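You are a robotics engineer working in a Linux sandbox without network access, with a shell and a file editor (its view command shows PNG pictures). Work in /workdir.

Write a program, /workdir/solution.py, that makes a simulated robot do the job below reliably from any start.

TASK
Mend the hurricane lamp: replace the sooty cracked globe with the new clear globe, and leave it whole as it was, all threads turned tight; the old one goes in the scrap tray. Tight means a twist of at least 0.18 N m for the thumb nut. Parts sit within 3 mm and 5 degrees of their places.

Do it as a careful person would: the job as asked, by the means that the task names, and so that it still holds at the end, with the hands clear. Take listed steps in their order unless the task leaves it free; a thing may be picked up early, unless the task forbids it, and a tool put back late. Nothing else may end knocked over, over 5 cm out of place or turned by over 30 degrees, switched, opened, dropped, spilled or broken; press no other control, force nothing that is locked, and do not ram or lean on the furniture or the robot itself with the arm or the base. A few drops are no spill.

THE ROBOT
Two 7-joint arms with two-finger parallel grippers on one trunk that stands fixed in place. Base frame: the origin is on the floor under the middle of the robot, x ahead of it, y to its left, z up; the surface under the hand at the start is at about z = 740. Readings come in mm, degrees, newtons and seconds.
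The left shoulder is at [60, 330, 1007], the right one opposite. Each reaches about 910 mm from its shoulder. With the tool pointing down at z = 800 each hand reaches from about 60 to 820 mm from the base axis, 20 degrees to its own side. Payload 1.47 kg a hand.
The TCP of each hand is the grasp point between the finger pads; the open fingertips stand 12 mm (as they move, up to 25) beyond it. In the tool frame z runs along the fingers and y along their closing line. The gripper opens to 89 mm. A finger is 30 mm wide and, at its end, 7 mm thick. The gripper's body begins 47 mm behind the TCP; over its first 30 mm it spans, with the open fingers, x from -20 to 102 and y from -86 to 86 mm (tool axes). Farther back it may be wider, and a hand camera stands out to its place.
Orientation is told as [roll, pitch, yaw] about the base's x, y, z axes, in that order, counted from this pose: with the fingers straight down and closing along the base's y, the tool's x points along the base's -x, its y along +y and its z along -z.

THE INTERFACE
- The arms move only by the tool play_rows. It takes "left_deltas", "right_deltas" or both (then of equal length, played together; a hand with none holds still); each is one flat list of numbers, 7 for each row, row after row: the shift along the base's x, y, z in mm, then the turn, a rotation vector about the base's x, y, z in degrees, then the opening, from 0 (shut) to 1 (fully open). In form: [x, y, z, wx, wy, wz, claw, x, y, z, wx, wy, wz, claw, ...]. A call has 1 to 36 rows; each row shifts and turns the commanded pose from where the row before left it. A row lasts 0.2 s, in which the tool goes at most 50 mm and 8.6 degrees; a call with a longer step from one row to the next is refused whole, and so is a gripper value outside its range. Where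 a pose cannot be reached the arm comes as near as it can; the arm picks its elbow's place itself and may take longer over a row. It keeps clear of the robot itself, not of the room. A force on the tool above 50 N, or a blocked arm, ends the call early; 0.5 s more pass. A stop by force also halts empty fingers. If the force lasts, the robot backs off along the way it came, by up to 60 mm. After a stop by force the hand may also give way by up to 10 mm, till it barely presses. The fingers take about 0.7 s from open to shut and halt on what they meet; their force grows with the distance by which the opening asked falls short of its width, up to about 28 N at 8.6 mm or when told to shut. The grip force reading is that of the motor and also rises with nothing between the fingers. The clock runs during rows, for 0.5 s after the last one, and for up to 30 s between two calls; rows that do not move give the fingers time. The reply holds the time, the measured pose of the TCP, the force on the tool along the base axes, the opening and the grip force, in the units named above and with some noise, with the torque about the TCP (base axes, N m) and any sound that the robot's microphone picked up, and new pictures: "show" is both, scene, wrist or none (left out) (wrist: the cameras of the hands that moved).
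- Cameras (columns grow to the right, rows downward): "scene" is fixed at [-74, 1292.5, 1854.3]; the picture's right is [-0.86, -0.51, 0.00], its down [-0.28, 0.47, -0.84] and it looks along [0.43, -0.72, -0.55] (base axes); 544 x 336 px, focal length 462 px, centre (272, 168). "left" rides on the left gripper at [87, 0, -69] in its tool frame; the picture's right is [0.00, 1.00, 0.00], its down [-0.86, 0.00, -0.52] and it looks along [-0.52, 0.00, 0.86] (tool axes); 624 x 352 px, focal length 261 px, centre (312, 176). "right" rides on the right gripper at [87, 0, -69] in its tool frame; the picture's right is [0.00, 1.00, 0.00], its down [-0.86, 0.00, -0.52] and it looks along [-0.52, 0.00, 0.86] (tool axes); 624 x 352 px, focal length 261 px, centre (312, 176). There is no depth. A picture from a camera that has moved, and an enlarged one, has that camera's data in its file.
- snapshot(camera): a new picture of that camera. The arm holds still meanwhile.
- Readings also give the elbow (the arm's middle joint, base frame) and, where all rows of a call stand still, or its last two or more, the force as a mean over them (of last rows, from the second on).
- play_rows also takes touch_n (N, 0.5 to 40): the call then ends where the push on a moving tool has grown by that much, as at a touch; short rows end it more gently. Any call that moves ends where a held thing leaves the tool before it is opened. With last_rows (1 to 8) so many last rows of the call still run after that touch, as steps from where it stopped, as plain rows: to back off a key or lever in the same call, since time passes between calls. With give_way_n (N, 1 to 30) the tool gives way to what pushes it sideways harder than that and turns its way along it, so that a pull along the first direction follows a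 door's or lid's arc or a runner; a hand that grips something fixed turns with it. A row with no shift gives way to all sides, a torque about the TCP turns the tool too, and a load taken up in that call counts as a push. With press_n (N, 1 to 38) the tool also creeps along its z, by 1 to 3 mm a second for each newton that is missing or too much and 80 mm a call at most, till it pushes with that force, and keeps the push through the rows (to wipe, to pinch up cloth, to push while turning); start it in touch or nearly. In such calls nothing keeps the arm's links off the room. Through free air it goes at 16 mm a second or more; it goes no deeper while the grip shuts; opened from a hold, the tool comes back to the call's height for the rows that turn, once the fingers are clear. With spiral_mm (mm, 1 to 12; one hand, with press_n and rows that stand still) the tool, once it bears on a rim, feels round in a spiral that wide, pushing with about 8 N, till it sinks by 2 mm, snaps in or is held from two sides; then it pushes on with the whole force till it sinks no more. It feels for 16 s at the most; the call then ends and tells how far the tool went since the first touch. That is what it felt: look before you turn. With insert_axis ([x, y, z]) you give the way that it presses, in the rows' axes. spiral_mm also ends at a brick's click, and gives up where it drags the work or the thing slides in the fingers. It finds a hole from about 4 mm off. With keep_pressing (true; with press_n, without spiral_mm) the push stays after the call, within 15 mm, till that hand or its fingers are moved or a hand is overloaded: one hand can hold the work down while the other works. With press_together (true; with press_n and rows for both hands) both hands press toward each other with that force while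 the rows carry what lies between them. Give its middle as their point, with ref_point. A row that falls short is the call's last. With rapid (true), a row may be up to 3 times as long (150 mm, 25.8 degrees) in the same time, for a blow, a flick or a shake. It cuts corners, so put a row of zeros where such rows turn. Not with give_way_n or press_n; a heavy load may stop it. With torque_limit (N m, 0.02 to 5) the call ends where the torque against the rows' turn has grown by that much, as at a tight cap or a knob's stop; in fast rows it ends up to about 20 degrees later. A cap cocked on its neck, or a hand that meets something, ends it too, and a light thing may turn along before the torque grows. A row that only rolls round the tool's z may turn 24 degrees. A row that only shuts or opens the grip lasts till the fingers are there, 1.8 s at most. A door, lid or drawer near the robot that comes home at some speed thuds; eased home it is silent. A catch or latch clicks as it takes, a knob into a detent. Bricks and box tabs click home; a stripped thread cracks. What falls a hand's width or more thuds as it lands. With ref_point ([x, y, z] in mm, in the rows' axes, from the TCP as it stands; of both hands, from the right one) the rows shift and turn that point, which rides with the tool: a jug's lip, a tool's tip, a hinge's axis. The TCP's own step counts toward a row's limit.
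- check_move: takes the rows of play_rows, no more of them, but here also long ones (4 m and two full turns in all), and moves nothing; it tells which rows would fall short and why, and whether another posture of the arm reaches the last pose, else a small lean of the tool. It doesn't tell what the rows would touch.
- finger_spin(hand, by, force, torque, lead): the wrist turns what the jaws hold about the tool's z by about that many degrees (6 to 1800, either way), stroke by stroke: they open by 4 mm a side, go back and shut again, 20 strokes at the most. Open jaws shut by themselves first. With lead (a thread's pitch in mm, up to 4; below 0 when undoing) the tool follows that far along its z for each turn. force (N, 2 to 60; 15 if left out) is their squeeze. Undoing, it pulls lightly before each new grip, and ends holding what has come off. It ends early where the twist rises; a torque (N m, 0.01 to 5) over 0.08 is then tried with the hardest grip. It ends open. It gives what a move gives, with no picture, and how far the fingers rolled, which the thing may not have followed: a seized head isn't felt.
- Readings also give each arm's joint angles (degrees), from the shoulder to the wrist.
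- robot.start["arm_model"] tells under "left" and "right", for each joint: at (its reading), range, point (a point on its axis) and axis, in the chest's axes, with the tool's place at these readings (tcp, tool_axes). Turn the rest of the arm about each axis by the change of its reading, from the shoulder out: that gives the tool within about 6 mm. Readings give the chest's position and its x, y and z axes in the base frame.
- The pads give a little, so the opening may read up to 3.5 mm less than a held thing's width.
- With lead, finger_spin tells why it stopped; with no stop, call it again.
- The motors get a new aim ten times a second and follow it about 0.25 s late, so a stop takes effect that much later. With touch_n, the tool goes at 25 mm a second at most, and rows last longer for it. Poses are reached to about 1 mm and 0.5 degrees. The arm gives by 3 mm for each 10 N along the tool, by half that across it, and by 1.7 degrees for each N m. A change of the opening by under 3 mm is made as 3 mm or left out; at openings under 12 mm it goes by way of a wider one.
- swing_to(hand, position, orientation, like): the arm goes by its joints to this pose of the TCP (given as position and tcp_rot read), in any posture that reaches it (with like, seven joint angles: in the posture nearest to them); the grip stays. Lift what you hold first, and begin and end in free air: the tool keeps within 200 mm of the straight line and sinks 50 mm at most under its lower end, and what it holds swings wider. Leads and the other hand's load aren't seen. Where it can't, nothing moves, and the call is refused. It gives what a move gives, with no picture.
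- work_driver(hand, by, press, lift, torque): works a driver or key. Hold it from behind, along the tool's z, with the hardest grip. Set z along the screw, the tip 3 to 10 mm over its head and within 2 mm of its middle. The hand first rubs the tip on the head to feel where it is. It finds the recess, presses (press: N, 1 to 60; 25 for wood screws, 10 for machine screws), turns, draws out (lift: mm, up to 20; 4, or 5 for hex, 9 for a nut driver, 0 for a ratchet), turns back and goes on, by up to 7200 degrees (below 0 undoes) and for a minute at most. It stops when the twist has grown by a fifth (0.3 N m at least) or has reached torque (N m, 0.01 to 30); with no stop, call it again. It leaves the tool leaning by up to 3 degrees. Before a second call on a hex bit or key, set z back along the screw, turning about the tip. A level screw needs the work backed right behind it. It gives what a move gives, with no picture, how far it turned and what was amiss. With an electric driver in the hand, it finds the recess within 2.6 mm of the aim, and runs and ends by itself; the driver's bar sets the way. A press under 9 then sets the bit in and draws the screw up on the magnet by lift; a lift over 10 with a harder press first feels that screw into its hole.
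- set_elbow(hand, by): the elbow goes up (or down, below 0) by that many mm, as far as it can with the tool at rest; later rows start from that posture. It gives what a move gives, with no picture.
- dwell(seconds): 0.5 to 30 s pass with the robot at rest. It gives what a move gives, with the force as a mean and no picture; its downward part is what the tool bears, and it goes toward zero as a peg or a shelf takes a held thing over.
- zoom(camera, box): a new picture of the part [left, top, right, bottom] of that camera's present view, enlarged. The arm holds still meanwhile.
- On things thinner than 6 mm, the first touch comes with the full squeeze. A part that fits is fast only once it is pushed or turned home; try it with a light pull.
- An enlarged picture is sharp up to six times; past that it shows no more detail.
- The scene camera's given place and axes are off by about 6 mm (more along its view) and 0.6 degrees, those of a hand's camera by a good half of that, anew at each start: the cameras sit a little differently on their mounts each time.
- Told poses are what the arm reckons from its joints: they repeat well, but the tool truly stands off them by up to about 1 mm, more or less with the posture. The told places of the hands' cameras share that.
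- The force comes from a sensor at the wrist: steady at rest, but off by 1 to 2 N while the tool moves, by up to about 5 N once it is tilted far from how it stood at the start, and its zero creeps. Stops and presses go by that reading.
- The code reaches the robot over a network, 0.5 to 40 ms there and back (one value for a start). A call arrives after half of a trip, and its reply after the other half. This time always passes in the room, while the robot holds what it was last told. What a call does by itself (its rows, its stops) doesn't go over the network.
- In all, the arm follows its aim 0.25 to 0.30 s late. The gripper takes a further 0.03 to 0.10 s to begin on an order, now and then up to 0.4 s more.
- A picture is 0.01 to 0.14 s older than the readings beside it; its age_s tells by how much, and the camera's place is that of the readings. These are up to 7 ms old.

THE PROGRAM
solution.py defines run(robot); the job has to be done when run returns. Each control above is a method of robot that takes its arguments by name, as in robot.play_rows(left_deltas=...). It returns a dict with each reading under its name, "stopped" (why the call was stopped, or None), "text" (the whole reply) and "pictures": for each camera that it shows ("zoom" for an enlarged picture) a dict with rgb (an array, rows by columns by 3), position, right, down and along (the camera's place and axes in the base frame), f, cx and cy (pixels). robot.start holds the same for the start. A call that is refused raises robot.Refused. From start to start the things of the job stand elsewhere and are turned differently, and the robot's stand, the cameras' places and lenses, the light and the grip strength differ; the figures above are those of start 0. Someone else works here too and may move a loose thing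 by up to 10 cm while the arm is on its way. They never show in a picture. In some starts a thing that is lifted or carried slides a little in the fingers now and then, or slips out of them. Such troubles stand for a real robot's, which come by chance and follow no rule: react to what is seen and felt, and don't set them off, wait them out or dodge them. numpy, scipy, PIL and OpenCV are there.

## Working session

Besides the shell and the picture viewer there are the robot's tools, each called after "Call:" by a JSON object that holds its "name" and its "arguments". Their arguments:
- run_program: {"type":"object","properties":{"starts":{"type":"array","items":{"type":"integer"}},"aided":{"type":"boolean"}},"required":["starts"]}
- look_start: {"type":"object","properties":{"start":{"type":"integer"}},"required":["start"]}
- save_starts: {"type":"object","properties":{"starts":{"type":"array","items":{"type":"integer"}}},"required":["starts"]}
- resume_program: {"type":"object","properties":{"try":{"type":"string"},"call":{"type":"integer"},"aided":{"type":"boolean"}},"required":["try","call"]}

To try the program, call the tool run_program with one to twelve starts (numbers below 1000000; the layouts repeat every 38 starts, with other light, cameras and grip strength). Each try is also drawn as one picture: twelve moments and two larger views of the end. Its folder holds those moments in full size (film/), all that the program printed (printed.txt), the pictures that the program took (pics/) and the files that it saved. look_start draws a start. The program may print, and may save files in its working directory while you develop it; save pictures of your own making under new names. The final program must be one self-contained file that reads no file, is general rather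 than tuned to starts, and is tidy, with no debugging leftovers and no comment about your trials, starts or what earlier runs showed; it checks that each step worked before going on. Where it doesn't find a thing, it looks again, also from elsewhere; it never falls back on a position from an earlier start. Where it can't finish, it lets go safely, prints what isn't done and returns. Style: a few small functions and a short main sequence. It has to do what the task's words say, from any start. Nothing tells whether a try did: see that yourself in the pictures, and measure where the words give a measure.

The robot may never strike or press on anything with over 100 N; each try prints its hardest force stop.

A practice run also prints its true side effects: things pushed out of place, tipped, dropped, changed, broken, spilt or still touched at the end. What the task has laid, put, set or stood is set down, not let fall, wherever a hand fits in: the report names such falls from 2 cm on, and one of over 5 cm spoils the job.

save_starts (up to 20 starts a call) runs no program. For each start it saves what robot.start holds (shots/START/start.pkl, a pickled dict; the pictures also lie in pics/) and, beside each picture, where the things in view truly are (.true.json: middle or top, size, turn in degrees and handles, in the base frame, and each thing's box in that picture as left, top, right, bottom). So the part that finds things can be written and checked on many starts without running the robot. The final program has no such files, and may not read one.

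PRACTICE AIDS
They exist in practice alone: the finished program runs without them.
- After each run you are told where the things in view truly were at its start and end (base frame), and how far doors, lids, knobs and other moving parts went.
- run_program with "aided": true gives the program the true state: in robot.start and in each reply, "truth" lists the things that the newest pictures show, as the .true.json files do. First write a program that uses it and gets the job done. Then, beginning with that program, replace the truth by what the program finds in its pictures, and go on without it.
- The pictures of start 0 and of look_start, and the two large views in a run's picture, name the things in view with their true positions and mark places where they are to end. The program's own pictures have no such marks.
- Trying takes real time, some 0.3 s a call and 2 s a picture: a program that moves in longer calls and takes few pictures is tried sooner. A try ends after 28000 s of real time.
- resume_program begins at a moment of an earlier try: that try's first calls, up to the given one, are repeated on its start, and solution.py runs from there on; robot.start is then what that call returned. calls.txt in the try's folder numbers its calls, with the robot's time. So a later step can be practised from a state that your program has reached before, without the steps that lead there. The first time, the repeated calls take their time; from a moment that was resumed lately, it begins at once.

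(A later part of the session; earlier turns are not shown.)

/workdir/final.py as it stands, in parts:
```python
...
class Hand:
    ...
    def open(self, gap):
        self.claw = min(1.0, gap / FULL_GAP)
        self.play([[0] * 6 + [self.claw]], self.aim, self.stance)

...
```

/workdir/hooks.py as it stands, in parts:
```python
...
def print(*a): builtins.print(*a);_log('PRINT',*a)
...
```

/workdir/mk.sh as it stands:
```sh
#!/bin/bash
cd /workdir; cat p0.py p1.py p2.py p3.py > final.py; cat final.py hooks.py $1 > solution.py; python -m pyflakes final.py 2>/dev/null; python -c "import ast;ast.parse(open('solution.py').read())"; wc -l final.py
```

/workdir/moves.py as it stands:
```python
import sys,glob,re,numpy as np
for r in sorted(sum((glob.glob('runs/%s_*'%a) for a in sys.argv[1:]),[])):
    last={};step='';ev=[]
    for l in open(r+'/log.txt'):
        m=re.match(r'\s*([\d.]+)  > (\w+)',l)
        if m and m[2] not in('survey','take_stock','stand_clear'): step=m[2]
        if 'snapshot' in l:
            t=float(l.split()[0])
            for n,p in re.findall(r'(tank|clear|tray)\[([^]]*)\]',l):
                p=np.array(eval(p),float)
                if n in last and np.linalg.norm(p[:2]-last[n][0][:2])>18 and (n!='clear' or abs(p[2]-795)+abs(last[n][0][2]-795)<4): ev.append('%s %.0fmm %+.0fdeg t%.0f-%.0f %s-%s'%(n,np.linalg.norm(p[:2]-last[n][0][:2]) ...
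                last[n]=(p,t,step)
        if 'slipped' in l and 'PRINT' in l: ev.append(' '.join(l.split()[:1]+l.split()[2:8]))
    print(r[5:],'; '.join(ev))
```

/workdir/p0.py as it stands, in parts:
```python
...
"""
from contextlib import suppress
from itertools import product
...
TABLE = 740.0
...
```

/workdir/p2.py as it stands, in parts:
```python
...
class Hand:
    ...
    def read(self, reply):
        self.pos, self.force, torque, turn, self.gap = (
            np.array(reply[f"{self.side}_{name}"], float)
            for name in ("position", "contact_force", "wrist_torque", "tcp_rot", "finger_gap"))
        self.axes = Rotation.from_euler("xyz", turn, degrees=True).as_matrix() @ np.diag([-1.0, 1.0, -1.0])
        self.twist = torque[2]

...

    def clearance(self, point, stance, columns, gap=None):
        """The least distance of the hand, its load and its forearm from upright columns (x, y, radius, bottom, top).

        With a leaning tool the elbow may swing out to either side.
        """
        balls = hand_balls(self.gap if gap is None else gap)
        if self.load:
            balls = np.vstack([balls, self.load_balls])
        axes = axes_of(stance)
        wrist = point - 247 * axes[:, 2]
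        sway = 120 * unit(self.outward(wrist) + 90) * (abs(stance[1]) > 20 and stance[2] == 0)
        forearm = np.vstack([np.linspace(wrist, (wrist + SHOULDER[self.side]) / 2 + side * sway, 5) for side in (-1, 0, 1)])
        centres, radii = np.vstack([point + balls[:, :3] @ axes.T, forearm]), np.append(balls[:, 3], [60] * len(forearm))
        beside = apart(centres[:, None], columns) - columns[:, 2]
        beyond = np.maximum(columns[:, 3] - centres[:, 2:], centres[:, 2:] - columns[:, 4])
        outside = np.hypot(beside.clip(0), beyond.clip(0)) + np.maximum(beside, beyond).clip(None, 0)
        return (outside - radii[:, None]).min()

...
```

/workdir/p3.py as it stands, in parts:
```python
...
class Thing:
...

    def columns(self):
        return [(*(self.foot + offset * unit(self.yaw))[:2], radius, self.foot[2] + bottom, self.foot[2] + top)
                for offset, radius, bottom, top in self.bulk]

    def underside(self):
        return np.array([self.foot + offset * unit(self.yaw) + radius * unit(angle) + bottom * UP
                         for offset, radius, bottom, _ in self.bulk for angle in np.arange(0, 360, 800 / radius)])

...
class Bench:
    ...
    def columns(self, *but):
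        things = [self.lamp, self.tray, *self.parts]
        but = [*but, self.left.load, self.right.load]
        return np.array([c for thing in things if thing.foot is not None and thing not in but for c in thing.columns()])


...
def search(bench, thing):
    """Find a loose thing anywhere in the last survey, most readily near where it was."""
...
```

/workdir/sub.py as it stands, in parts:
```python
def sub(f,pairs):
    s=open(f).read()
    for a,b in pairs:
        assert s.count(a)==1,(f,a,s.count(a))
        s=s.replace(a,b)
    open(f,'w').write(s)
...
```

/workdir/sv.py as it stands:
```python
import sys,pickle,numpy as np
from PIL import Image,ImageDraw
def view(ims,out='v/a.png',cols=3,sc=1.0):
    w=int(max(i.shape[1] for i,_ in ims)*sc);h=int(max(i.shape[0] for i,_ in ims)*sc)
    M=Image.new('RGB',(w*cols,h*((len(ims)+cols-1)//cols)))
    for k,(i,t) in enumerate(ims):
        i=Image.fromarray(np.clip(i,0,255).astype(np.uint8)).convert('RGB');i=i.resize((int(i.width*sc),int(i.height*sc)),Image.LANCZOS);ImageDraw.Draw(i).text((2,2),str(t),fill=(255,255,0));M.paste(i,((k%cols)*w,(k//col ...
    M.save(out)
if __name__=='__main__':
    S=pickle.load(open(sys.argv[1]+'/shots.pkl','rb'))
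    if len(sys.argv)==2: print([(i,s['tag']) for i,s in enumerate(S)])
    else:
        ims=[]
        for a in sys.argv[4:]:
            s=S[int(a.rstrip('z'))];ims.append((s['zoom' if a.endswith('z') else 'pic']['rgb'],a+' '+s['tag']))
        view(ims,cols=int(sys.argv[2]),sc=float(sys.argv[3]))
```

```bash
cd /workdir; cat exp.py; ls runs/038_start103 runs/038_start103/film; awk '$1>=608 && $1<=650' runs/038_start103/log.txt | grep -E "creep|grasp" | cut -c1-250
```

```text
# ---- experiment harness
def revive(robot):
    r=robot.snapshot(camera='scene')
    pics={s:robot.snapshot(camera=s)['pictures'][s] for s in('left','right')}
    st=dict(robot.start);st.update(robot.dwell(seconds=0.5));st['pictures']=pics
    class P:
        start=st
        def __getattr__(s,n): return getattr(robot,n)
    b=Bench(P())
    for h in(b.left,b.right):
        z=h.axes[:,2];x=h.axes[:,0]
        if z[2]<-0.999:
            hd=bearing(x);J=st[h.side+'_joint angles'];o=h.outward(h.pos)
            h.stance=np.array([o+wrap(hd-o),0,0.])
        else:
            e=Rotation.from_matrix(h.axes@np.diag([1.,-1,-1])).as_euler('ZYZ',degrees=True)
            h.stance=np.array([wrap(e[0]+180),e[1],wrap(e[2]+180)])
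        h.claw=min(1,float(h.gap)/FULL_GAP)
    return b,r
def T(robot,cam='scene'):
    o={}
    for t in robot.snapshot(camera=cam)['truth']: o.setdefault(t['name'],[]).append((np.array(t.get('centre',t.get('top')),float),t['yaw']))
    return o
def know(b,robot):
    t=T(robot);c,y=t['lamp tank'][0]
    for p in b.parts: p.fitted=p is not b.old
    b.place_lamp(c,y);
    if 'sooty cracked globe' in t: b.old.foot=at(t['sooty cracked globe'][0][0],TRAY_FLOOR);b.tray.foot=at(b.old.foot,TABLE)
    return t
def experiment(f):
    def run(robot):
        try: f(robot)
        except Exception: _log(traceback.format_exc());raise
        finally: pickle.dump(_SH,open('shots.pkl','wb'))
    return run
def setup(robot,mount,lamp,fitted,places):
    b,_=revive(robot);b.left.mount=np.array(mount)
    P=dict(crown=b.crown,old=b.old,new=b.new,n0=b.nuts[0],n1=b.nuts[1],tray=b.tray)
    for k,p in P.items(): p.fitted=k in fitted
    b.place_lamp(lamp[:2],lamp[2]);b.lamp.yaw=lamp[2];b.place_lamp(lamp[:2],lamp[2])
    for k,v in places.items():
        P[k].foot=at(v,TRAY_FLOOR if k=='old' else TABLE);P[k].yaw=v[2] if len(v)>2 else 0
        if k[0]=='n' and k!='new': P[k].undone=6
    return b
runs/038_start103:
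calls.txt
film
film.png
log.txt
pics
printed.txt
shots.pkl
solution.py

runs/038_start103/film:
00_0s.png
01_36s.png
02_76s.png
03_130s.png
04_184s.png
05_265s.png
06_372s.png
07_515s.png
08_672s.png
09_831s.png
10_978s.png
11_1125s.png
 630.9    creep R [639.53, -8.12, 854.23] -> None pos [640.1, -8.6, 854.5] F [-0.3, 0.8, -0.1] tw -0.14 gap 31.9 J [27, 30, -2, 111, 135, 33, 30]
 631.9    grasp R lamp -> None pos [640.0, -8.5, 854.7] F [-0.4, 0.8, 0.3] tw -0.12 gap 14.1 J [27, 30, -2, 111, 135, 33, 30]
 640.2    creep L [696.18, 124.93, 977.33] -> None pos [695.9, 125.0, 977.1] F [-0.2, 0.2, 0.3] tw 0.01 gap 44.1 J [7, 47, 23, 50, -16, 86, 6]
 647.0   creep L [695.83, 124.6, 942.33] -> None pos [695.4, 124.4, 941.8] F [-0.3, 0.2, 0.5] tw 0.01 gap 44.1 J [18, 44, 0, 58, 0, 78, 150]
 648.2   grasp L thumb nut -> None pos [696.0, 124.8, 942.0] F [-0.2, 0.2, 0.3] tw 0.02 gap 25.3 J [18, 44, 0, 58, 0, 78, 150]
```

```bash
cd /workdir; cat > e1.py <<'EOF'

@experiment
def run(robot):
    s=robot.start
    print(s['text'])
    p=np.array(s['left_position'])
    print(robot.check_move(left_deltas=[float(x) for x in (np.array([641,1,1015])-p)]+[0,0,-20,0.5])['text'])
    r=robot.snapshot(camera='scene')
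EOF
cat exp.py e1.py > x.py; ./mk.sh x.py
```

```text
1288 final.py
```

Call:
{"name": "resume_program", "arguments": {"try": "038_start103", "call": 480, "aided": true}}

```text
start 103: the program ran to its end; ended at 780 s after 2 calls; force stops 0; side effects: hurr tank is still touched; picture: runs/039_start103/film.png
truly, at the start (base frame, mm): lamp tank middle [671.0, 66.0, 831.0], turned -113.0 degrees; clear globe middle [469.0, -129.0, 795.0], turned 170.0 degrees; lamp crown middle [671.0, 66.0, 934.0], turned -113.0 degrees; thumb nut middle [698.0, 129.0, 918.0], turned -113.0 degrees; thumb nut middle [645.0, 3.0, 918.0], turned -113.0 degrees; sooty cracked globe middle [671.0, 66.0, 851.0], turned -113.0 degrees; scrap tray top [699.0, -142.0, 744.0], turned -104.0 degrees
truly, at the end (base frame, mm): lamp tank middle [671.0, 61.0, 831.0], turned -112.0 degrees; clear globe middle [672.0, 60.0, 851.0], turned 145.0 degrees; lamp crown middle [671.0, 61.0, 934.0], turned -112.0 degrees; thumb nut middle [697.0, 124.0, 918.0], turned 28.0 degrees; thumb nut middle [646.0, -2.0, 923.0], turned 174.0 degrees; sooty cracked globe middle [699.0, -143.0, 799.0], turned -65.0 degrees; scrap tray top [699.0, -142.0, 744.0], turned -104.0 degrees; leaflet middle [910.0, 32.0, 873.0], turned -88.0 degrees; scrap tray middle [699.0, -142.0, 752.0], turned -104.0 degrees; perch ring middle [565.0, 470.0, 746.0], turned -90.0 degrees; hanging eye middle [720.0, 440.0, 764.0], turned -90.0 degrees; ant moat middle [730.0, 530.0, 752.0], turned -90.0 degrees
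time_s: 780.4
left_position: [472.3, 300.3, 1014.7]
left_tcp_rot: [-0.1, 0.1, -174.3]
left_contact_force: [0.4, 0.7, 0.1]
left_wrist_torque: [-0.09, 0.09, 0.01]
left_finger_gap: 44.1
left_grasp_force: 0.1
left_joint angles: [-14.8, -13.0, 17.3, 122.1, 4.0, 70.3, 6.5]
left_elbow: [47.1, 311.1, 1303.8]
left hand out of reach, approached as far as the arm can: row 7 (row 7: the arm would meet the other arm; short by 6.0 mm and 1.0 degrees)
right_position: [688.3, 127.7, 879.2]
right_tcp_rot: [-0.8, -65.1, -23.9]
right_contact_force: [0.5, 1.8, 0.1]
right_wrist_torque: [-0.24, 0.02, 0.02]
right_finger_gap: 13.7
right_grasp_force: 28.1
right_joint angles: [50.6, 64.5, -1.4, 51.5, -71.3, 66.0, -71.6]
right_elbow: [243.0, -109.2, 1086.0]
left joints allow a turn about the tool's z of: [180.0, -210.0]
chest position: [0.1, 0.1, 1007.0]
chest axes: [[1.0, 0.0, 0.0], [0.0, 1.0, -0.0001], [0.0, 0.0001, 1.0]]
left hand would fall short: row 1 (row 1: the arm would meet the other arm; short by 342.0 mm and 20.0 degrees; another posture of the arm reaches the last pose)
```

View /workdir/runs/039_start103/film.png

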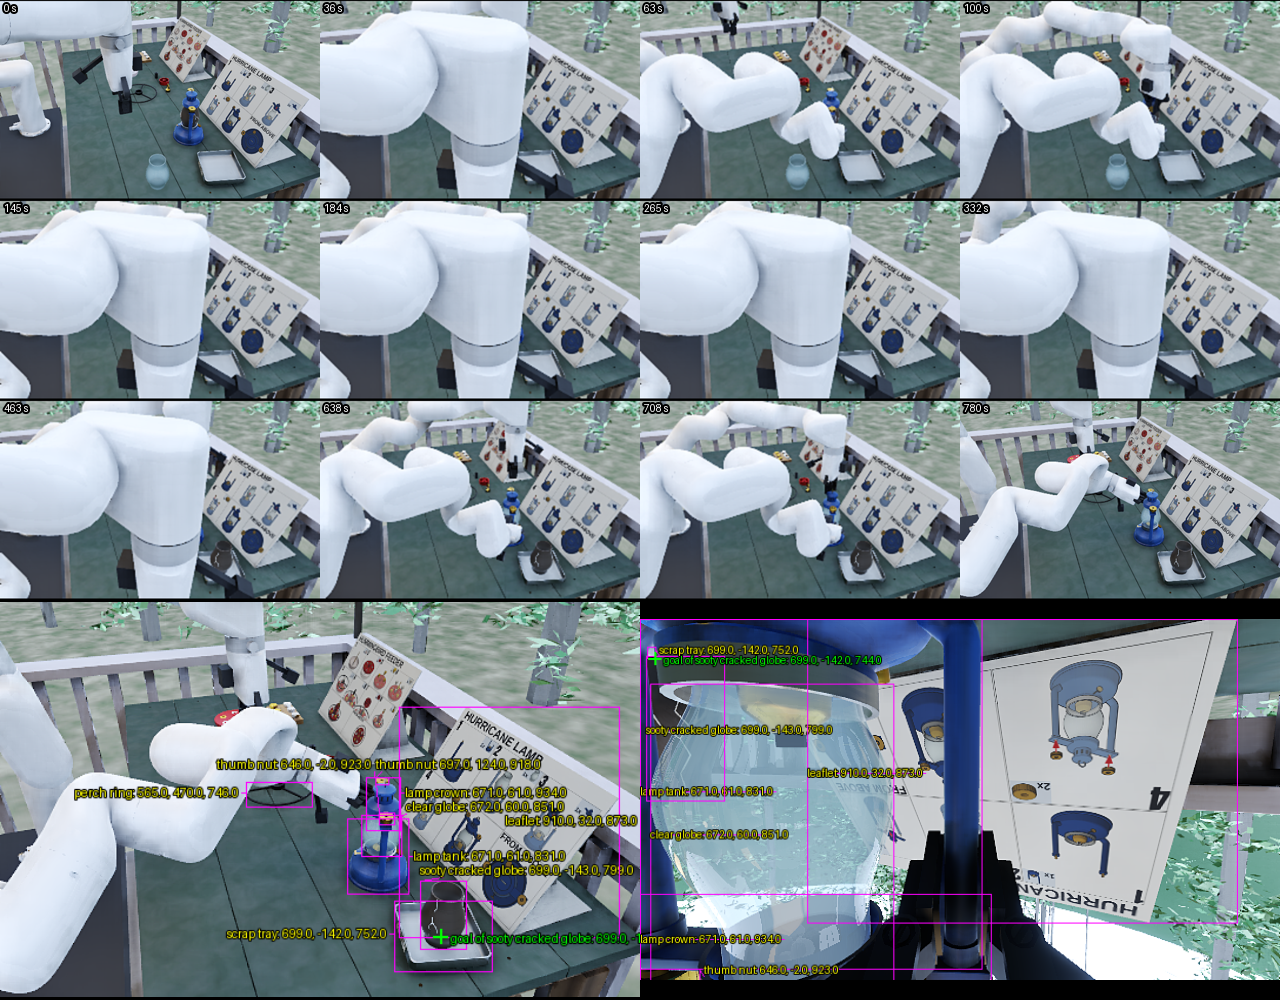

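```bash
cd /workdir; awk '$1>=355 && $1<=369' runs/038_start91/log.txt | cut -c1-200; awk '$1>=520 && $1<=535' runs/038_start91/log.txt | cut -c1-200; cat off.py
```

```text
 358.7     lower L [500.02, 90.58, 789.4] -> -0.401 pos [500.1, 90.9, 789.0] F [0.1, 0.0, -0.2] tw 0.01 gap 43.7 J [20, 22, 9, 121, -5, 37, 24]
 361.2  > scrap_old_globe 
 361.2   plan_carry (L,R) old globe [744.0, 4.0, 744.0] -> (L,[-11.81, 20.0, 0.0],[-25.48, 20.0, 0.0])
 361.2   > pinpoint L old globe [-11.81, 20.0, 0.0]
 368.7    creep L [582.42, 220.78, 958.62] -> None pos [582.5, 220.8, 958.1] F [-0.1, -0.1, -0.4] tw 0.01 gap 72.0 J [10, 0, 2, 125, 0, 35, 1]
 368.7    PIC 23 call 221 snapshot tank[600,217,831,-30] clear[579,-23,795,-86] crown[500,91,776,-99] nut[500,350,747,23] nut[439,190,747,-5] sooty[600,217,851,-29] tray[742,4,752,15]
 368.7    find OLD_GLOBE [601.17, 216.86, 796.0] 12 -> ([599.92, 216.86, 796.0],0,0.625)
 368.7    PIC 24 call 222 zoom 
 368.7    ! fit_circle light [599.92, 216.86, 906.0] 25.7 an outline is not clear in the picture
 368.7  PRINT scrap old globe: an outline is not clear in the picture
 368.7  > stand_clear 
 521.7    lower L [741.83, 5.39, 859.5] -> -0.2 pos [742.2, 5.4, 859.3] F [0.1, 0.1, 0.2] tw -0.03 gap 52.8 J [14, 52, 19, 66, -20, 44, 10]
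 524.0   PIC 44 call 308 snapshot tank[600,217,831,-30] clear[579,-23,795,-86] crown[500,91,776,-99] nut[500,350,747,23] nut[439,190,747,-5] sooty[745,4,799,-43] tray[742,4,752,15]
 524.0   find OLD_GLOBE [744.47, 3.75, 744.0] 15 -> ([741.97, 6.25, 744.0],0,0.433)
 524.0  > fit_new_globe 
 524.0   > measure_lamp 
 529.1    PIC 45 call 311 snapshot tank[600,217,831,-30] clear[579,-23,795,-86] crown[500,91,776,-99] nut[500,350,747,23] nut[439,190,747,-5] sooty[745,4,799,-43] tray[742,4,752,15]
 529.1    PIC 46 call 312 zoom 
 529.1    find POSTS [600.5, 218.0, 740.0] 12 -> ([602.0, 218.0, 740.0],148.5,0.827)
 529.1    place_lamp [602.0, 218.0, 740.0] 148.5 -> None
 529.1    stud_tip [659.98, 182.47, 740.0] -> [659.64, 182.5, 922.0]
 529.1    ! stud_tip [544.02, 253.53, 740.0] a stud is not in sight
 530.9    PIC 47 call 314 snapshot tank[600,217,831,-30] clear[579,-23,795,-86] crown[500,91,776,-99] nut[500,350,747,23] nut[439,190,747,-5] sooty[745,4,799,-43] tray[742,4,752,15]
 530.9    PIC 48 call 315 zoom 
 530.9    find POSTS [602.0, 218.0, 740.0] 12 -> ([600.5, 216.5, 740.0],150.0,0.95)
 530.9    place_lamp [600.5, 216.5, 740.0] 150.0 -> None
 530.9    stud_tip [659.39, 182.5, 740.0] -> [659.9, 183.0, 922.0]
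 530.9    stud_tip [541.61, 250.5, 740.0] -> [541.26, 250.28, 922.0]
 530.9    place_lamp [600.58, 216.64, 922.0] -29.6 -> None
 530.9   plan_carry (L) new globe [600.58, 216.64, 796.0] -> (L,[-34.13, 0.0, 0.0],[-11.84, 0.0, 0.0])
 530.9   > pinpoint L new globe [-34.13, 0.0, 0.0]
import pickle,glob,sys,time
exec(open('p0.py').read()+open('p1.py').read()+open('p2.py').read()+open('p3.py').read())
from sv import view
def load(run):
    S=pickle.load(open(f'runs/{run}/shots.pkl','rb'))
    for s in S:
        if s['pic']['rgb'].ndim<3: s['pic']['rgb']=cv2.imdecode(s['pic']['rgb'],1)
        s['T']={}
        for t in s['truth'] or []: s['T'].setdefault(t['name'],[]).append((np.array(t.get('centre',t.get('top')),float),t['yaw']))
    return S
def V(s):
    h=Hand.__new__(Hand);h.gap,h.pos,h.axes,h.gain,h.mount=s['gap'],s['pos'],s['axes'],s.get('gain',np.ones(3)),s.get('mount',np.zeros(6))
    return h.view(s['pic'])
if __name__=='__main__':
    ims=[]
    for a in sys.argv[3:]:
        if 'start' in a: S=load(a);r=a
        else: ims.append((S[int(a)]['pic']['rgb'],r[4:]+' '+a+' '+S[int(a)]['tag']))
    view(ims,cols=int(sys.argv[1]),sc=float(sys.argv[2]))
```

```bash
cd /workdir; grep -B1 '! fit_circle light' runs/038_start91/log.txt | cut -c1-100;  grep -B4 '! stud_tip' runs/038_start9[48]/log.txt | grep PIC | cut -c1-100; python off.py 3 0.7 038_start91 24 36 42 46 48
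```

```text
 368.7    PIC 24 call 222 zoom 
 368.7    ! fit_circle light [599.92, 216.86, 906.0] 25.7 an outline is not clear in the picture
--
 410.2    PIC 30 call 245 zoom 
 410.2    ! fit_circle light [600.75, 216.75, 906.0] 25.7 an outline is not clear in the picture
--
 452.5    PIC 36 call 268 zoom 
 452.5    ! fit_circle light [600.75, 216.5, 906.0] 25.7 an outline is not clear in the picture
runs/038_start94/log.txt- 437.6    PIC 31 call 266 zoom 
runs/038_start94/log.txt- 473.4    PIC 38 call 293 zoom 
runs/038_start94/log.txt- 498.3    PIC 43 call 309 zoom 
runs/038_start98/log.txt- 444.2    PIC 32 call 273 snapshot tank[594,72,831,-90] clear[597,-113,795,
runs/038_start98/log.txt- 444.2    PIC 33 call 274 zoom 
runs/038_start98/log.txt- 500.2    PIC 44 call 310 snapshot tank[594,72,831,-90] clear[561,-51,795,1
runs/038_start98/log.txt- 500.2    PIC 45 call 311 zoom 
runs/038_start98/log.txt- 541.9    PIC 53 call 342 snapshot tank[594,72,831,-90] clear[594,71,851,42
runs/038_start98/log.txt- 541.9    PIC 54 call 343 zoom 
runs/038_start98/log.txt- 567.2    PIC 60 call 361 snapshot tank[594,72,831,-90] clear[594,71,851,42
runs/038_start98/log.txt- 567.2    PIC 61 call 362 zoom 
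```

View /workdir/v/a.png

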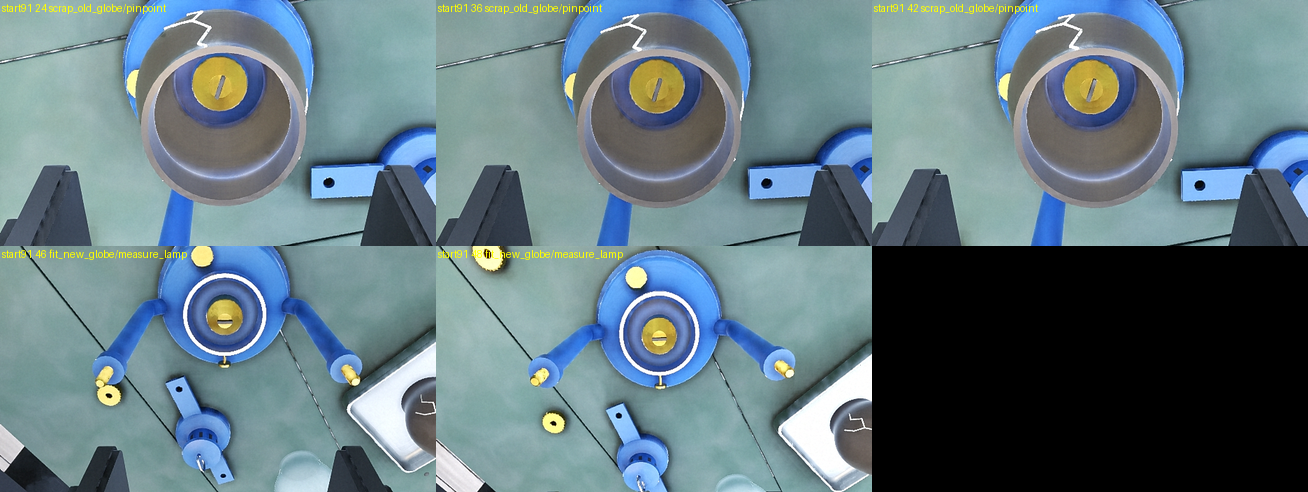

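```bash
cd /workdir; python - <<'EOF'
import re,glob,numpy as np
E=[]
for f in sorted(glob.glob('runs/03[468]_start*/log.txt')):
    for l in open(f):
        m=re.search(r'fit_circle light \[([^\]]*)\] 25.7 -> \(\[([^\]]*)\]',l)
        if m and 'OLD_GLOBE' in last:
            a,b=(np.array(eval(g)) for g in m.groups());E.append(np.linalg.norm(a-b))
        if ' find ' in l: last=l
print(np.round(sorted(E),1))
EOF
awk '$1>=495 && $1<=511' runs/038_start92/log.txt | cut -c1-220;  awk '$1>=612 && $1<=661' runs/038_start92/log.txt | cut -c1-200
```

```text
[0.1 0.1 0.2 0.2 0.2 0.2 0.2 0.2 0.3 0.3 0.3 0.4 0.4 0.4 0.4 0.4 0.4 0.4
 0.5 0.5 0.6 0.6 0.6 0.7 0.8 0.8 0.8 0.8 0.8 0.9 1.  1.  1.  1.1 1.2 1.2]
 497.6    creep L [540.46, 370.69, 859.0] -> None pos [540.7, 371.0, 858.3] F [0.1, -0.2, -0.5] tw 0.03 gap 61.6 J [3, 11, -8, 123, 2, 46, -1]
 497.6    PIC 36 call 305 snapshot tank[551,189,831,-60] clear[550,190,851,-150] crown[541,371,776,-82] nut[403,148,747,-58] nut[420,291,747,14] sooty[727,-50,799,-63]
 497.6    find CROWN [540.46, 370.69, 740.0] 30 -> ([540.46, 370.69, 740.0],99.0,0.866)
 497.6   > pick L crown [9.0, 0.0, 0.0] 15
 502.0    creep L [540.46, 370.69, 789.0] -> None pos [540.5, 371.2, 788.9] F [0.0, -0.2, -0.2] tw 0.02 gap 61.6 J [3, 19, -8, 126, 5, 36, 1]
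 503.6    grasp L crown -> None pos [540.4, 371.2, 789.1] F [0.1, 0.0, -0.1] tw 0.02 gap 43.5 J [3, 19, -8, 126, 5, 36, 1]
 504.6   > measure_lamp 
 510.4    PIC 37 call 313 snapshot tank[551,189,831,-60] clear[550,190,851,-150] crown[549,189,1001,-63]T3 nut[403,148,747,-58] nut[420,291,747,14] sooty[727,-50,799,-63] tray[727,-50,752,-67]
 510.4    PIC 38 call 314 zoom 
 510.4    find POSTS [549.45, 189.26, 740.0] 12 -> ([549.45, 190.76, 740.0],121.5,0.985)
 510.4    place_lamp [549.45, 190.76, 740.0] 121.5 -> None
 510.4    stud_tip [584.98, 132.78, 740.0] -> [583.82, 130.91, 922.0]
 510.4    stud_tip [513.92, 248.74, 740.0] -> [514.94, 248.76, 922.0]
 510.4    place_lamp [549.38, 189.84, 922.0] -59.7 -> None
 510.4   PIC 39 call 315 snapshot tank[551,189,831,-60] clear[550,190,851,-150] crown[549,190,1001,-63]T3 nut[403,148,747,-58] nut[420,291,747,14] sooty[727,-50,799,-63] tray[727,-50,752,-67]
 510.4   PIC 40 call 316 zoom 
 510.4   find HOLE [584.49, 129.81, 979.2] 26 -> ([580.49, 135.31, 979.2],0,0.982)
 510.4   fit_circle blue light [580.49, 135.31, 979.2] 3.7 -> ([580.46, 135.12, 979.2],3.54)
 510.4   find HOLE [515.81, 247.19, 979.2] 26 -> ([515.31, 252.19, 979.2],0,0.981)
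 510.4   fit_circle blue light [515.31, 252.19, 979.2] 3.7 -> ([514.93, 252.3, 979.2],3.91)
 510.4  PRINT fit crown: the crown hangs badly in the fingers
 510.4  > stand_clear 
 612.9    lower L [549.47, 188.07, 947.12] -> 16.2 pos [549.5, 188.1, 963.3] F [0.7, -0.3, 0.4] tw 0.01 gap 42.9 J [3, 8, 14, 108, -3, 64, 48]
 614.5    settle L [550.01, 189.61, 967.12] -> None pos [550.0, 189.6, 967.2] F [0.0, -0.1, -1.5] tw 0.03 gap 42.9 J [2, 8, 14, 108, -2, 65, 47]
 617.6    lower L [550.01, 189.61, 947.12] -> 16.1 pos [550.0, 189.6, 963.2] F [0.3, 0.0, 0.1] tw 0.02 gap 42.9 J [3, 8, 14, 108, -3, 64, 47]
 621.6    settle L [550.89, 188.04, 967.12] -> None pos [550.3, 188.1, 967.4] F [0.3, -0.1, -1.4] tw 0.03 gap 42.9 J [3, 8, 14, 108, -2, 65, 48]
 624.8    lower L [550.8, 187.6, 947.12] -> 16.0 pos [550.7, 187.3, 963.1] F [0.6, -0.1, -0.3] tw 0.02 gap 42.9 J [3, 8, 14, 108, -3, 64, 48]
 628.8    settle L [552.02, 189.71, 967.12] -> None pos [552.0, 188.8, 967.4] F [0.2, 0.0, -1.3] tw 0.02 gap 42.9 J [3, 8, 14, 107, -2, 65, 47]
 632.0    lower L [552.29, 189.21, 947.12] -> 16.1 pos [552.0, 189.0, 963.2] F [0.3, 0.1, 0.1] tw 0.01 gap 42.9 J [3, 8, 14, 108, -3, 64, 48]
 633.6    settle L [548.88, 187.95, 967.12] -> None pos [548.8, 188.0, 966.9] F [0.3, 0.1, -1.4] tw 0.03 gap 42.9 J [3, 8, 14, 108, -2, 64, 48]
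 636.9    lower L [548.88, 187.95, 947.12] -> 16.0 pos [549.1, 188.0, 963.1] F [0.2, -0.3, 0.5] tw 0.03 gap 42.9 J [3, 8, 14, 108, -3, 64, 48]
 640.8    settle L [550.73, 190.3, 967.12] -> None pos [550.4, 190.9, 967.4] F [0.2, -0.2, -1.3] tw 0.03 gap 42.9 J [3, 8, 14, 108, -2, 65, 47]
 643.9    lower L [550.42, 190.6, 947.12] -> 16.1 pos [550.3, 190.8, 963.2] F [0.5, 0.0, 0.1] tw 0.03 gap 42.9 J [3, 8, 14, 108, -2, 64, 47]
 647.9    settle L [550.17, 187.35, 967.12] -> None pos [549.8, 187.5, 967.6] F [0.3, -0.1, -1.2] tw 0.03 gap 42.9 J [3, 8, 14, 108, -2, 65, 48]
 651.1    lower L [550.3, 187.21, 947.12] -> 15.9 pos [550.0, 187.6, 963.0] F [0.4, -0.1, 0.0] tw 0.02 gap 42.9 J [3, 8, 14, 108, -3, 64, 48]
 652.7    settle L [549.05, 189.36, 967.12] -> None pos [549.1, 189.6, 967.2] F [0.2, 0.0, -1.3] tw 0.03 gap 42.9 J [3, 8, 14, 108, -2, 65, 47]
 655.9    lower L [549.05, 189.36, 947.12] -> 16.2 pos [549.4, 189.5, 963.3] F [0.4, 0.0, -0.2] tw 0.02 gap 42.9 J [3, 8, 14, 108, -2, 64, 47]
 657.5    settle L [551.85, 188.3, 967.12] -> None pos [551.9, 188.4, 967.2] F [0.3, 0.3, -1.2] tw 0.03 gap 42.9 J [3, 8, 14, 107, -2, 65, 47]
 660.4    lower L [551.85, 188.3, 947.12] -> 16.0 pos [551.9, 188.5, 963.1] F [0.3, -0.4, -0.3] tw 0.02 gap 42.9 J [3, 8, 14, 108, -3, 64, 48]
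 660.4  PRINT fit crown: the crown does not go down over the stud
 660.4  > stand_clear 
```

```bash
cd /workdir; awk '$1>=510 && $1<=613' runs/038_start92/log.txt | grep -v -E "still_on|find (TANK|POSTS)|search" | cut -c1-200 | tail -42; awk '$1>=690 && $1<=790' runs/038_start92/log.txt | grep -E "HOLE|fit_circle|lower|crown\[" | cut -c1-170
```

```text
 512.3   > put_aside L
 512.3    free_spot L crown 0 -> ([540.0, 370.0, 740.0],[4.76, 0.0, 0.0])
 512.3    > set_down L [540.0, 370.0, 740.0] [4.76, 0.0, 0.0]
 525.8     creep L [539.99, 370.43, 810.1] -> None pos [539.5, 370.8, 809.8] F [0.3, -0.1, -1.1] tw 0.02 gap 43.2 J [2, 16, -7, 125, 3, 39, -1]
 529.9     lower L [539.99, 370.43, 789.1] -> 2.6 pos [539.9, 371.1, 791.7] F [0.1, -0.3, -0.2] tw 0.02 gap 43.2 J [2, 18, -7, 126, 4, 36, -2]
 534.1   > free_lamp 
 534.1  > survey 
 544.9   PIC 41 call 333 snapshot tank[551,189,831,-60] clear[550,190,851,-150] crown[539,372,776,-89] nut[403,148,747,-58] nut[420,291,747,14] sooty[727,-50,799,-63]
 546.4   PIC 42 call 335 snapshot tank[551,189,831,-60] clear[550,190,851,-150] crown[539,372,776,-89] nut[403,148,747,-58] nut[420,291,747,14] sooty[727,-50,799,-63]
 549.3   PIC 43 call 337 snapshot tank[551,189,831,-60] clear[550,190,851,-150] crown[539,372,776,-89] nut[403,148,747,-58] nut[420,291,747,14] sooty[727,-50,799,-63]
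 550.7   PIC 44 call 339 snapshot tank[551,189,831,-60] clear[550,190,851,-150] crown[539,372,776,-89] nut[403,148,747,-58] nut[420,291,747,14] sooty[727,-50,799,-63]
 550.7   place_lamp [549.5, 189.5, 740.0] 120.0 -> None
 550.7  > take_stock 
 550.7  > fit_crown 
 550.7   > remove_crown 
 550.7   > pinpoint L crown [5.02, 0.0, 0.0]
 576.2    creep L [538.0, 372.0, 859.0] -> None pos [537.8, 372.0, 858.3] F [0.4, 0.1, -0.1] tw 0.03 gap 62.1 J [-10, 10, 6, 124, -2, 46, 1]
 576.2    PIC 45 call 344 snapshot tank[551,189,831,-60] clear[550,190,851,-150] crown[539,372,776,-89] nut[403,148,747,-58] nut[420,291,747,14] sooty[727,-50,799,-63]
 576.2    find CROWN [538.0, 372.0, 740.0] 30 -> ([540.0, 372.0, 740.0],90.0,0.866)
 576.2   > pick L crown [0.0, 0.0, 0.0] 15
 580.7    creep L [540.0, 372.0, 789.0] -> None pos [539.9, 371.4, 788.2] F [0.2, 0.0, -0.4] tw 0.03 gap 62.1 J [-10, 19, 5, 126, -3, 36, -2]
 582.5    grasp L crown -> None pos [539.9, 371.4, 788.4] F [0.3, 0.2, -0.3] tw 0.04 gap 43.5 J [-10, 19, 5, 126, -3, 36, -2]
 583.5   > measure_lamp 
 589.3    PIC 46 call 352 snapshot tank[551,189,831,-60] clear[550,190,851,-150] crown[549,189,1003,-59] nut[403,148,747,-58] nut[420,291,747,14] sooty[727,-50,799,-63] tray[727,-50,752,-67]
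 589.3    PIC 47 call 353 zoom 
 589.3    place_lamp [549.5, 191.0, 740.0] 121.5 -> None
 589.3    stud_tip [585.03, 133.02, 740.0] -> [584.09, 130.74, 922.0]
 589.3    stud_tip [513.97, 248.98, 740.0] -> [515.11, 248.53, 922.0]
 589.3    place_lamp [549.6, 189.63, 922.0] -59.6 -> None
 589.3   PIC 48 call 354 snapshot tank[551,189,831,-60] clear[550,190,851,-150] crown[550,189,1003,-59] nut[403,148,747,-58] nut[420,291,747,14] sooty[727,-50,799,-63] tray[727,-50,752,-67]
 589.3   PIC 49 call 355 zoom 
 589.3   find HOLE [583.47, 130.41, 980.1] 26 -> ([584.47, 131.91, 980.1],0,0.988)
 589.3   fit_circle blue light [584.47, 131.91, 980.1] 3.7 -> ([584.09, 132.0, 980.1],3.73)
 589.3   find HOLE [515.47, 248.19, 980.1] 26 -> ([514.47, 247.69, 980.1],0,0.988)
 589.3   fit_circle blue light [514.47, 247.69, 980.1] 3.7 -> ([514.39, 247.71, 980.1],3.75)
 591.4   > tap_home L [550.45, 188.83, 947.12] 16.0
 595.6    settle L [550.45, 188.83, 967.12] -> None pos [550.7, 189.6, 967.5] F [0.3, -0.1, -1.4] tw 0.03 gap 42.9 J [2, 8, 15, 108, -2, 65, 47]
 598.6    lower L [550.2, 189.33, 947.12] -> 16.2 pos [550.5, 189.2, 963.3] F [0.5, -0.2, 0.2] tw 0.02 gap 42.9 J [2, 8, 15, 108, -3, 64, 48]
 602.6    settle L [551.24, 189.27, 967.12] -> None pos [551.4, 189.6, 967.5] F [0.2, -0.1, -1.2] tw 0.02 gap 42.9 J [2, 8, 14, 107, -2, 65, 47]
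 605.7    lower L [550.9, 189.33, 947.12] -> 16.2 pos [550.4, 188.8, 963.3] F [0.3, 0.0, -0.1] tw 0.02 gap 42.9 J [2, 8, 14, 108, -3, 64, 48]
 609.7    settle L [549.67, 188.39, 967.12] -> None pos [549.4, 187.9, 967.7] F [0.4, -0.2, -1.3] tw 0.02 gap 42.9 J [2, 8, 15, 108, -2, 65, 48]
 612.9    lower L [549.47, 188.07, 947.12] -> 16.2 pos [549.5, 188.1, 963.3] F [0.7, -0.3, 0.4] tw 0.01 gap 42.9 J [3, 8, 14, 108, -3, 64, 48]
 695.3   PIC 50 call 437 snapshot tank[551,189,831,-60] clear[550,190,851,-150] crown[459,30,776,-123] nut[403,148,747,-58] nut[420,291,747,14] sooty[727,-50,799,-63]
 696.8   PIC 51 call 439 snapshot tank[551,189,831,-60] clear[550,190,851,-150] crown[459,30,776,-123] nut[403,148,747,-58] nut[420,291,747,14] sooty[727,-50,799,-63]
 699.7   PIC 52 call 441 snapshot tank[551,189,831,-60] clear[550,190,851,-150] crown[459,30,776,-123] nut[403,148,747,-58] nut[420,291,747,14] sooty[727,-50,799,-63]
 701.2   PIC 53 call 443 snapshot tank[551,189,831,-60] clear[550,190,851,-150] crown[459,30,776,-123] nut[403,148,747,-58] nut[420,291,747,14] sooty[727,-50,799,-63]
 726.5    PIC 54 call 448 snapshot tank[551,189,831,-60] clear[550,190,851,-150] crown[459,30,776,-123] nut[403,148,747,-58] nut[420,291,747,14] sooty[727,-50,799,-63] tr
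 739.5    PIC 55 call 456 snapshot tank[551,189,831,-60] clear[550,190,851,-150] crown[551,191,1002,-60] nut[403,148,747,-58] nut[420,291,747,14] sooty[727,-50,799,-63] t
 739.5   PIC 57 call 458 snapshot tank[551,189,831,-60] clear[550,190,851,-150] crown[551,191,1002,-60] nut[403,148,747,-58] nut[420,291,747,14] sooty[727,-50,799,-63] tr
 739.5   find HOLE [584.09, 130.61, 979.0] 26 -> ([583.59, 131.61, 979.0],0,0.988)
 739.5   fit_circle blue light [583.59, 131.61, 979.0] 3.7 -> ([583.58, 131.73, 979.0],3.78)
 739.5   find HOLE [516.09, 248.39, 979.0] 26 -> ([516.59, 249.89, 979.0],0,0.988)
 739.5   fit_circle blue light [516.59, 249.89, 979.0] 3.7 -> ([516.69, 249.83, 979.0],3.83)
 748.6    lower L [549.41, 188.31, 946.91] -> 0.389 pos [550.1, 188.5, 947.3] F [0.4, -0.3, -0.4] tw 0.02 gap 43.5 J [-25, 12, 44, 110, -9, 62, 54]
 752.6    PIC 59 call 469 snapshot tank[551,189,831,-60] clear[550,190,851,-150] crown[551,189,934,-60] nut[403,148,747,-58] nut[420,291,747,14] sooty[727,-50,799,-63] tr
 765.6     PIC 61 call 475 snapshot tank[551,189,831,-60] clear[550,190,851,-150] crown[551,189,934,-60] nut[403,148,747,-58] nut[420,291,747,14] sooty[727,-50,799,-63]
 765.6     fit_circle gold [419.0, 291.0, 754.0] 12.6 -> ([420.0, 291.54, 754.0],12.8)
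 781.0   PIC 63 call 485 snapshot tank[551,189,831,-60] clear[550,190,851,-150] crown[551,189,934,-60] nut[403,148,747,-58] nut[584,131,953,108] sooty[727,-50,799,-63] tr
 781.0   fit_circle light [584.39, 130.69, 922.0] 2 -> ([584.52, 130.53, 922.0],2.05)
 781.0   fit_circle light [583.31, 130.25, 959.7] 3.85 -> ([583.31, 131.3, 959.7],3.85)
 788.6    lower L [585.12, 129.7, 944.0] -> 0.1 pos [584.7, 129.5, 944.1] F [0.3, -0.1, 0.0] tw 0.04 gap 24.0 J [-20, 27, 50, 96, -22, 68, 164]
```

```bash
cd /workdir; awk '$1>=660 && $1<=695' runs/038_start92/log.txt | cut -c1-200; python moves.py 038 2>&1 | tail -30; awk '$1>=825 && $1<=900' runs/038_start92/log.txt | grep -v -E "search|still_on" | cut -c1-170 | head -30
```

```text
 660.4    lower L [551.85, 188.3, 947.12] -> 16.0 pos [551.9, 188.5, 963.1] F [0.3, -0.4, -0.3] tw 0.02 gap 42.9 J [3, 8, 14, 108, -3, 64, 48]
 660.4  PRINT fit crown: the crown does not go down over the stud
 660.4  > stand_clear 
 661.8   > put_aside L
 661.8    free_spot L crown 0 -> ([460.0, 30.0, 740.0],[-36.87, 0.0, 0.0])
 661.8    > set_down L [460.0, 30.0, 740.0] [-36.87, 0.0, 0.0]
 674.0     creep L [459.61, 28.89, 810.12] -> None pos [459.2, 28.9, 810.4] F [-0.1, -0.2, -1.5] tw 0.03 gap 42.9 J [15, 20, 22, 121, -11, 41, 8]
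 678.7     lower L [459.61, 28.89, 789.12] -> -0.324 pos [459.7, 28.6, 788.8] F [0.4, -0.3, -0.5] tw 0.03 gap 42.9 J [16, 23, 22, 121, -13, 38, 10]
 682.9   > free_lamp 
 682.9  > survey 
038_start100 
038_start101 
038_start103 
038_start88 
038_start90 
038_start91 
038_start92 
038_start94 
038_start96 
038_start97 
038_start98 clear 72mm +0deg t454-475 fit_new_globe-fit_new_globe
038_start99 
 828.4    creep L [402.22, 148.12, 767.0] -> None pos [402.8, 148.1, 767.1] F [0.7, -0.1, -0.4] tw 0.04 gap 44.0 J [-49, 32, 72, 142, -52, 39, 28]
 829.9    grasp L thumb nut -> None pos [402.8, 148.1, 767.1] F [0.5, -0.2, -0.4] tw 0.04 gap 23.5 J [-49, 32, 72, 142, -52, 39, 28]
 839.6   PIC 67 call 518 snapshot tank[552,188,831,-59] clear[551,189,851,-149] crown[552,188,934,-59] nut[515,248,950,117] nut[587,130,923,-132] sooty[727,-50,799,-63] t
 839.6   PIC 68 call 519 zoom 
 839.6   stud_tip [515.35, 248.18, 917.0] -> [515.63, 247.01, 922.0]
 839.6   fit_circle light [515.63, 247.01, 922.0] 2 -> ([515.74, 246.84, 922.0],2.05)
 839.6   ! fit_circle light [515.64, 246.92, 959.4] 3.85 an outline is not clear in the picture
 839.6  PRINT start nut: an outline is not clear in the picture
 839.6  > stand_clear 
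 841.2   > put_aside L
 841.2    free_spot L thumb nut 0 -> ([560.0, 350.0, 740.0],[2.29, 0.0, 0.0])
 841.2    > set_down L [560.0, 350.0, 740.0] [2.29, 0.0, 0.0]
 856.0     creep L [560.51, 350.41, 788.1] -> None pos [560.6, 351.3, 787.7] F [0.3, -0.1, -0.7] tw 0.04 gap 23.5 J [-137, -31, 133, 120, 33, 43, -23]
 860.1     lower L [560.51, 350.41, 767.1] -> 2.6 pos [560.8, 351.3, 769.7] F [0.5, -0.1, -0.2] tw 0.04 gap 23.5 J [-140, -33, 136, 120, 35, 41, -24]
 864.3   > free_lamp 
 864.3  > survey 
 876.7   PIC 69 call 536 snapshot tank[552,188,831,-59] clear[551,189,851,-149] crown[552,188,934,-59] nut[562,352,747,-20] nut[587,130,923,-132] sooty[727,-50,799,-63]
 878.2   PIC 70 call 538 snapshot tank[552,188,831,-59] clear[551,189,851,-149] crown[552,188,934,-59] nut[562,352,747,-20] nut[587,130,923,-132] sooty[727,-50,799,-63]
 881.1   PIC 71 call 540 snapshot tank[552,188,831,-59] clear[551,189,851,-149] crown[552,188,934,-59] nut[562,352,747,-20] nut[587,130,923,-132] sooty[727,-50,799,-63]
 882.6   PIC 72 call 542 snapshot tank[552,188,831,-59] clear[551,189,851,-149] crown[552,188,934,-59] nut[562,352,747,-20] nut[587,130,923,-132] sooty[727,-50,799,-63]
 882.6   find TANK (_,_,_,_) [560.0, 170.0, 740.0] 520 -> ([551.0, 188.0, 740.0],0,0.66)
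 882.6   find POSTS (_,_,_,_) [551.0, 188.0, 740.0] 15 -> ([551.0, 189.5, 740.0],121.5,0.925)
 882.6   place_lamp [551.0, 189.5, 740.0] 121.5 -> None
 882.6  > take_stock 
 882.6  > start_nut thumb nut
 882.6   > remove_nut thumb nut
 882.6   > lay_nut_flat thumb nut
 882.6    > pinpoint L thumb nut [2.49, 0.0, 0.0]
```

```bash
cd /workdir; awk '$1>=444 && $1<=476' runs/038_start98/log.txt | cut -c1-190; sed -n 275,292p runs/038_start98/calls.txt;  awk '$1>=520 && $1<=528' runs/038_start94/log.txt | cut -c1-190
```

```text
 444.2    PIC 32 call 273 snapshot tank[594,72,831,-90] clear[597,-113,795,11] crown[441,-30,776,-131] nut[440,130,747,-83] nut[520,209,747,-5] sooty[777,-95,799,-129] tray[776,-92,752,-60]
 444.2    PIC 33 call 274 zoom 
 444.2    find POSTS [593.97, 71.57, 740.0] 12 -> ([593.97, 70.07, 740.0],88.5,0.905)
 444.2    place_lamp [593.97, 70.07, 740.0] 88.5 -> None
 444.2    ! stud_tip [595.75, 138.05, 740.0] a stud is not in sight
 446.0    PIC 34 call 277 snapshot tank[594,72,831,-90] clear[597,-113,795,11] crown[441,-30,776,-131] nut[440,130,747,-83] nut[520,209,747,-5] sooty[777,-95,799,-129] tray[776,-92,752,-60]
 446.0    PIC 35 call 278 zoom 
 446.0    find POSTS [593.97, 70.07, 740.0] 12 -> ([593.97, 73.07, 740.0],90.0,0.992)
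 446.0    place_lamp [593.97, 73.07, 740.0] 90.0 -> None
 446.0    stud_tip [593.97, 141.07, 740.0] -> [594.48, 140.39, 922.0]
 446.0    stud_tip [593.97, 5.07, 740.0] -> [593.79, 3.03, 922.0]
 446.0    place_lamp [594.14, 71.71, 922.0] 89.7 -> None
 446.0   plan_carry (L) new globe [594.14, 71.71, 796.0] -> (L,[-39.37, 4.0, 0.0],[-45.81, 4.0, 0.0])
 446.0   > pinpoint L new globe [-39.37, 4.0, 0.0]
 453.9    creep L [593.23, -107.52, 905.86] -> None pos [593.6, -106.4, 905.2] F [-0.3, 0.0, 0.5] tw 0 gap 72.0 J [21, 50, 34, 61, -27, 72, 12]
 453.9    PIC 36 call 282 snapshot tank[594,72,831,-90] clear[597,-113,795,11] crown[441,-30,776,-131] nut[440,130,747,-83] nut[520,209,747,-5] sooty[777,-95,799,-129] tray[776,-92,752,-60]
 453.9    find NEW_GLOBE [596.25, -110.0, 740.0] 30 -> ([596.25, -112.5, 740.0],0,0.801)
 453.9    PIC 37 call 283 zoom 
 453.9    fit_circle light [596.25, -112.5, 850.0] 25.7 -> ([596.46, -112.29, 850.0],26.0)
 453.9   > pick L new globe [-39.37, 4.0, 0.0] 12
 457.6    creep L [596.14, -112.03, 855.99] -> None pos [595.5, -112.0, 855.2] F [-0.4, 0.0, 0.6] tw 0.01 gap 72.0 J [20, 54, 35, 63, -30, 67, 13]
 459.0    ! grasp L new globe the fingers missed the new globe
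 459.0  PRINT fit new globe: the fingers missed the new globe
 459.0  > stand_clear 
 464.8   > free_lamp 
 464.8  > survey 
 474.6   PIC 38 call 298 snapshot tank[594,72,831,-90] clear[561,-51,795,11] crown[441,-30,776,-131] nut[440,130,747,-83] nut[520,209,747,-5] sooty[777,-95,799,-129]
 476.0   PIC 39 call 300 snapshot tank[594,72,831,-90] clear[561,-51,795,11] crown[441,-30,776,-131] nut[440,130,747,-83] nut[520,209,747,-5] sooty[777,-95,799,-129]
275 445.2 s play_rows
276 446.0 s play_rows
277 446.0 s snapshot
278 446.0 s zoom
279 447.2 s play_rows
280 448.9 s play_rows
281 453.9 s play_rows
282 453.9 s snapshot
283 453.9 s zoom
284 454.7 s play_rows
285 455.7 s play_rows
286 457.6 s play_rows
287 459.0 s play_rows
288 460.2 s play_rows
289 463.1 s play_rows
290 464.0 s play_rows
291 464.8 s play_rows
292 466.0 s play_rows
 527.6     creep L [420.52, 191.56, 802.0] -> None pos [420.8, 191.6, 799.8] F [-0.7, -0.9, 0.4] tw 0.01 gap 43.9 J [-1, 3, 22, 146, -2, 32, -38]
 527.6     PIC 50 call 332 snapshot tank[574,144,831,-83] clear[574,143,851,142] crown[574,144,934,-83] nut[481,289,747,-37] nut[474,205,747,-81] sooty[780,-88,799,-127] tray[767,-90,752,169
 527.6     find BRASS_BIT [420.52, 191.56, 740.0] 30 -> ([390.52, 191.56, 740.0],0,0.159)
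 527.6  PRINT start nut: the thumb nut is not where it was
 527.6  > stand_clear 
```

```bash
cd /workdir; cat sub.py; python - <<'EOF'
from sub import *
sub('p0.py',[("from contextlib import suppress","from contextlib import contextmanager, suppress")])
sub('p2.py',[('''        self.pos, self.force, torque, turn, self.gap = (
            np.array(reply[f"{self.side}_{name}"], float)
            for name in ("position", "contact_force", "wrist_torque", "tcp_rot", "finger_gap"))''','''        self.pos, self.force, torque, turn, self.gap, self.elbow = (
            np.array(reply[f"{self.side}_{name}"], float)
            for name in ("position", "contact_force", "wrist_torque", "tcp_rot", "finger_gap", "elbow"))'''),
('''    def clearance(self, point''','''    def columns(self):
        """The room that the wrist and forearm take up, for the other arm to keep out of."""
        wrist = self.pos - 247 * self.axes[:, 2]
        links = [(self.pos - 150 * self.axes[:, 2], 55), *((p, 95) for p in np.linspace(wrist, self.elbow, 4))]
        return [(x, y, radius, TABLE, z + 1.3 * radius) for (x, y, z), radius in links]

    def clearance(self, point''')])
sub('p3.py',[('''        but = [*but, self.left.load, self.right.load]
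''','''        things += [self.right] * bool(self.way_back)
        but = [*but, self.left.load, self.right.load]
''')])
EOF
grep -n "bench.columns\|way_back" p3.py
```

```text
def sub(f,pairs):
    s=open(f).read()
    for a,b in pairs:
        assert s.count(a)==1,(f,a,s.count(a))
        s=s.replace(a,b)
    open(f,'w').write(s)
def fn(f,name,new):
    import re
    s=open(f).read()
    m=re.search(r'^def %s\(.*?(?=^\n\n(?:def |class |# -|[A-Z_]+ =)|\Z)'%name,s,re.S|re.M)
    assert m,name
    open(f,'w').write(s[:m.start()]+new.lstrip('\n')+s[m.end():])
53:        self.bad_spots, self.failed_holds, self.way_back, self.surveys = [], [], [], 0
75:        things += [self.right] * bool(self.way_back)
87:    columns, here, there = bench.columns(), (hand.aim, hand.stance), (hand.within_reach(point, stance), stance)
126:    columns, rated = np.vstack([bench.columns(part), *others]), []
157:    points, columns = points[::10, ::10], bench.columns(part)
401:    columns = bench.columns()
427:    hand, columns, rated = bench.right, bench.columns(), []
450:    bench.way_back = way[:1]
452:    bench.way_back = way[:2]
460:    if bench.way_back:
463:    while bench.way_back:
464:        hand.move(bench.way_back.pop(), step=15)
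705:    tray, columns = bench.tray, bench.columns()
```

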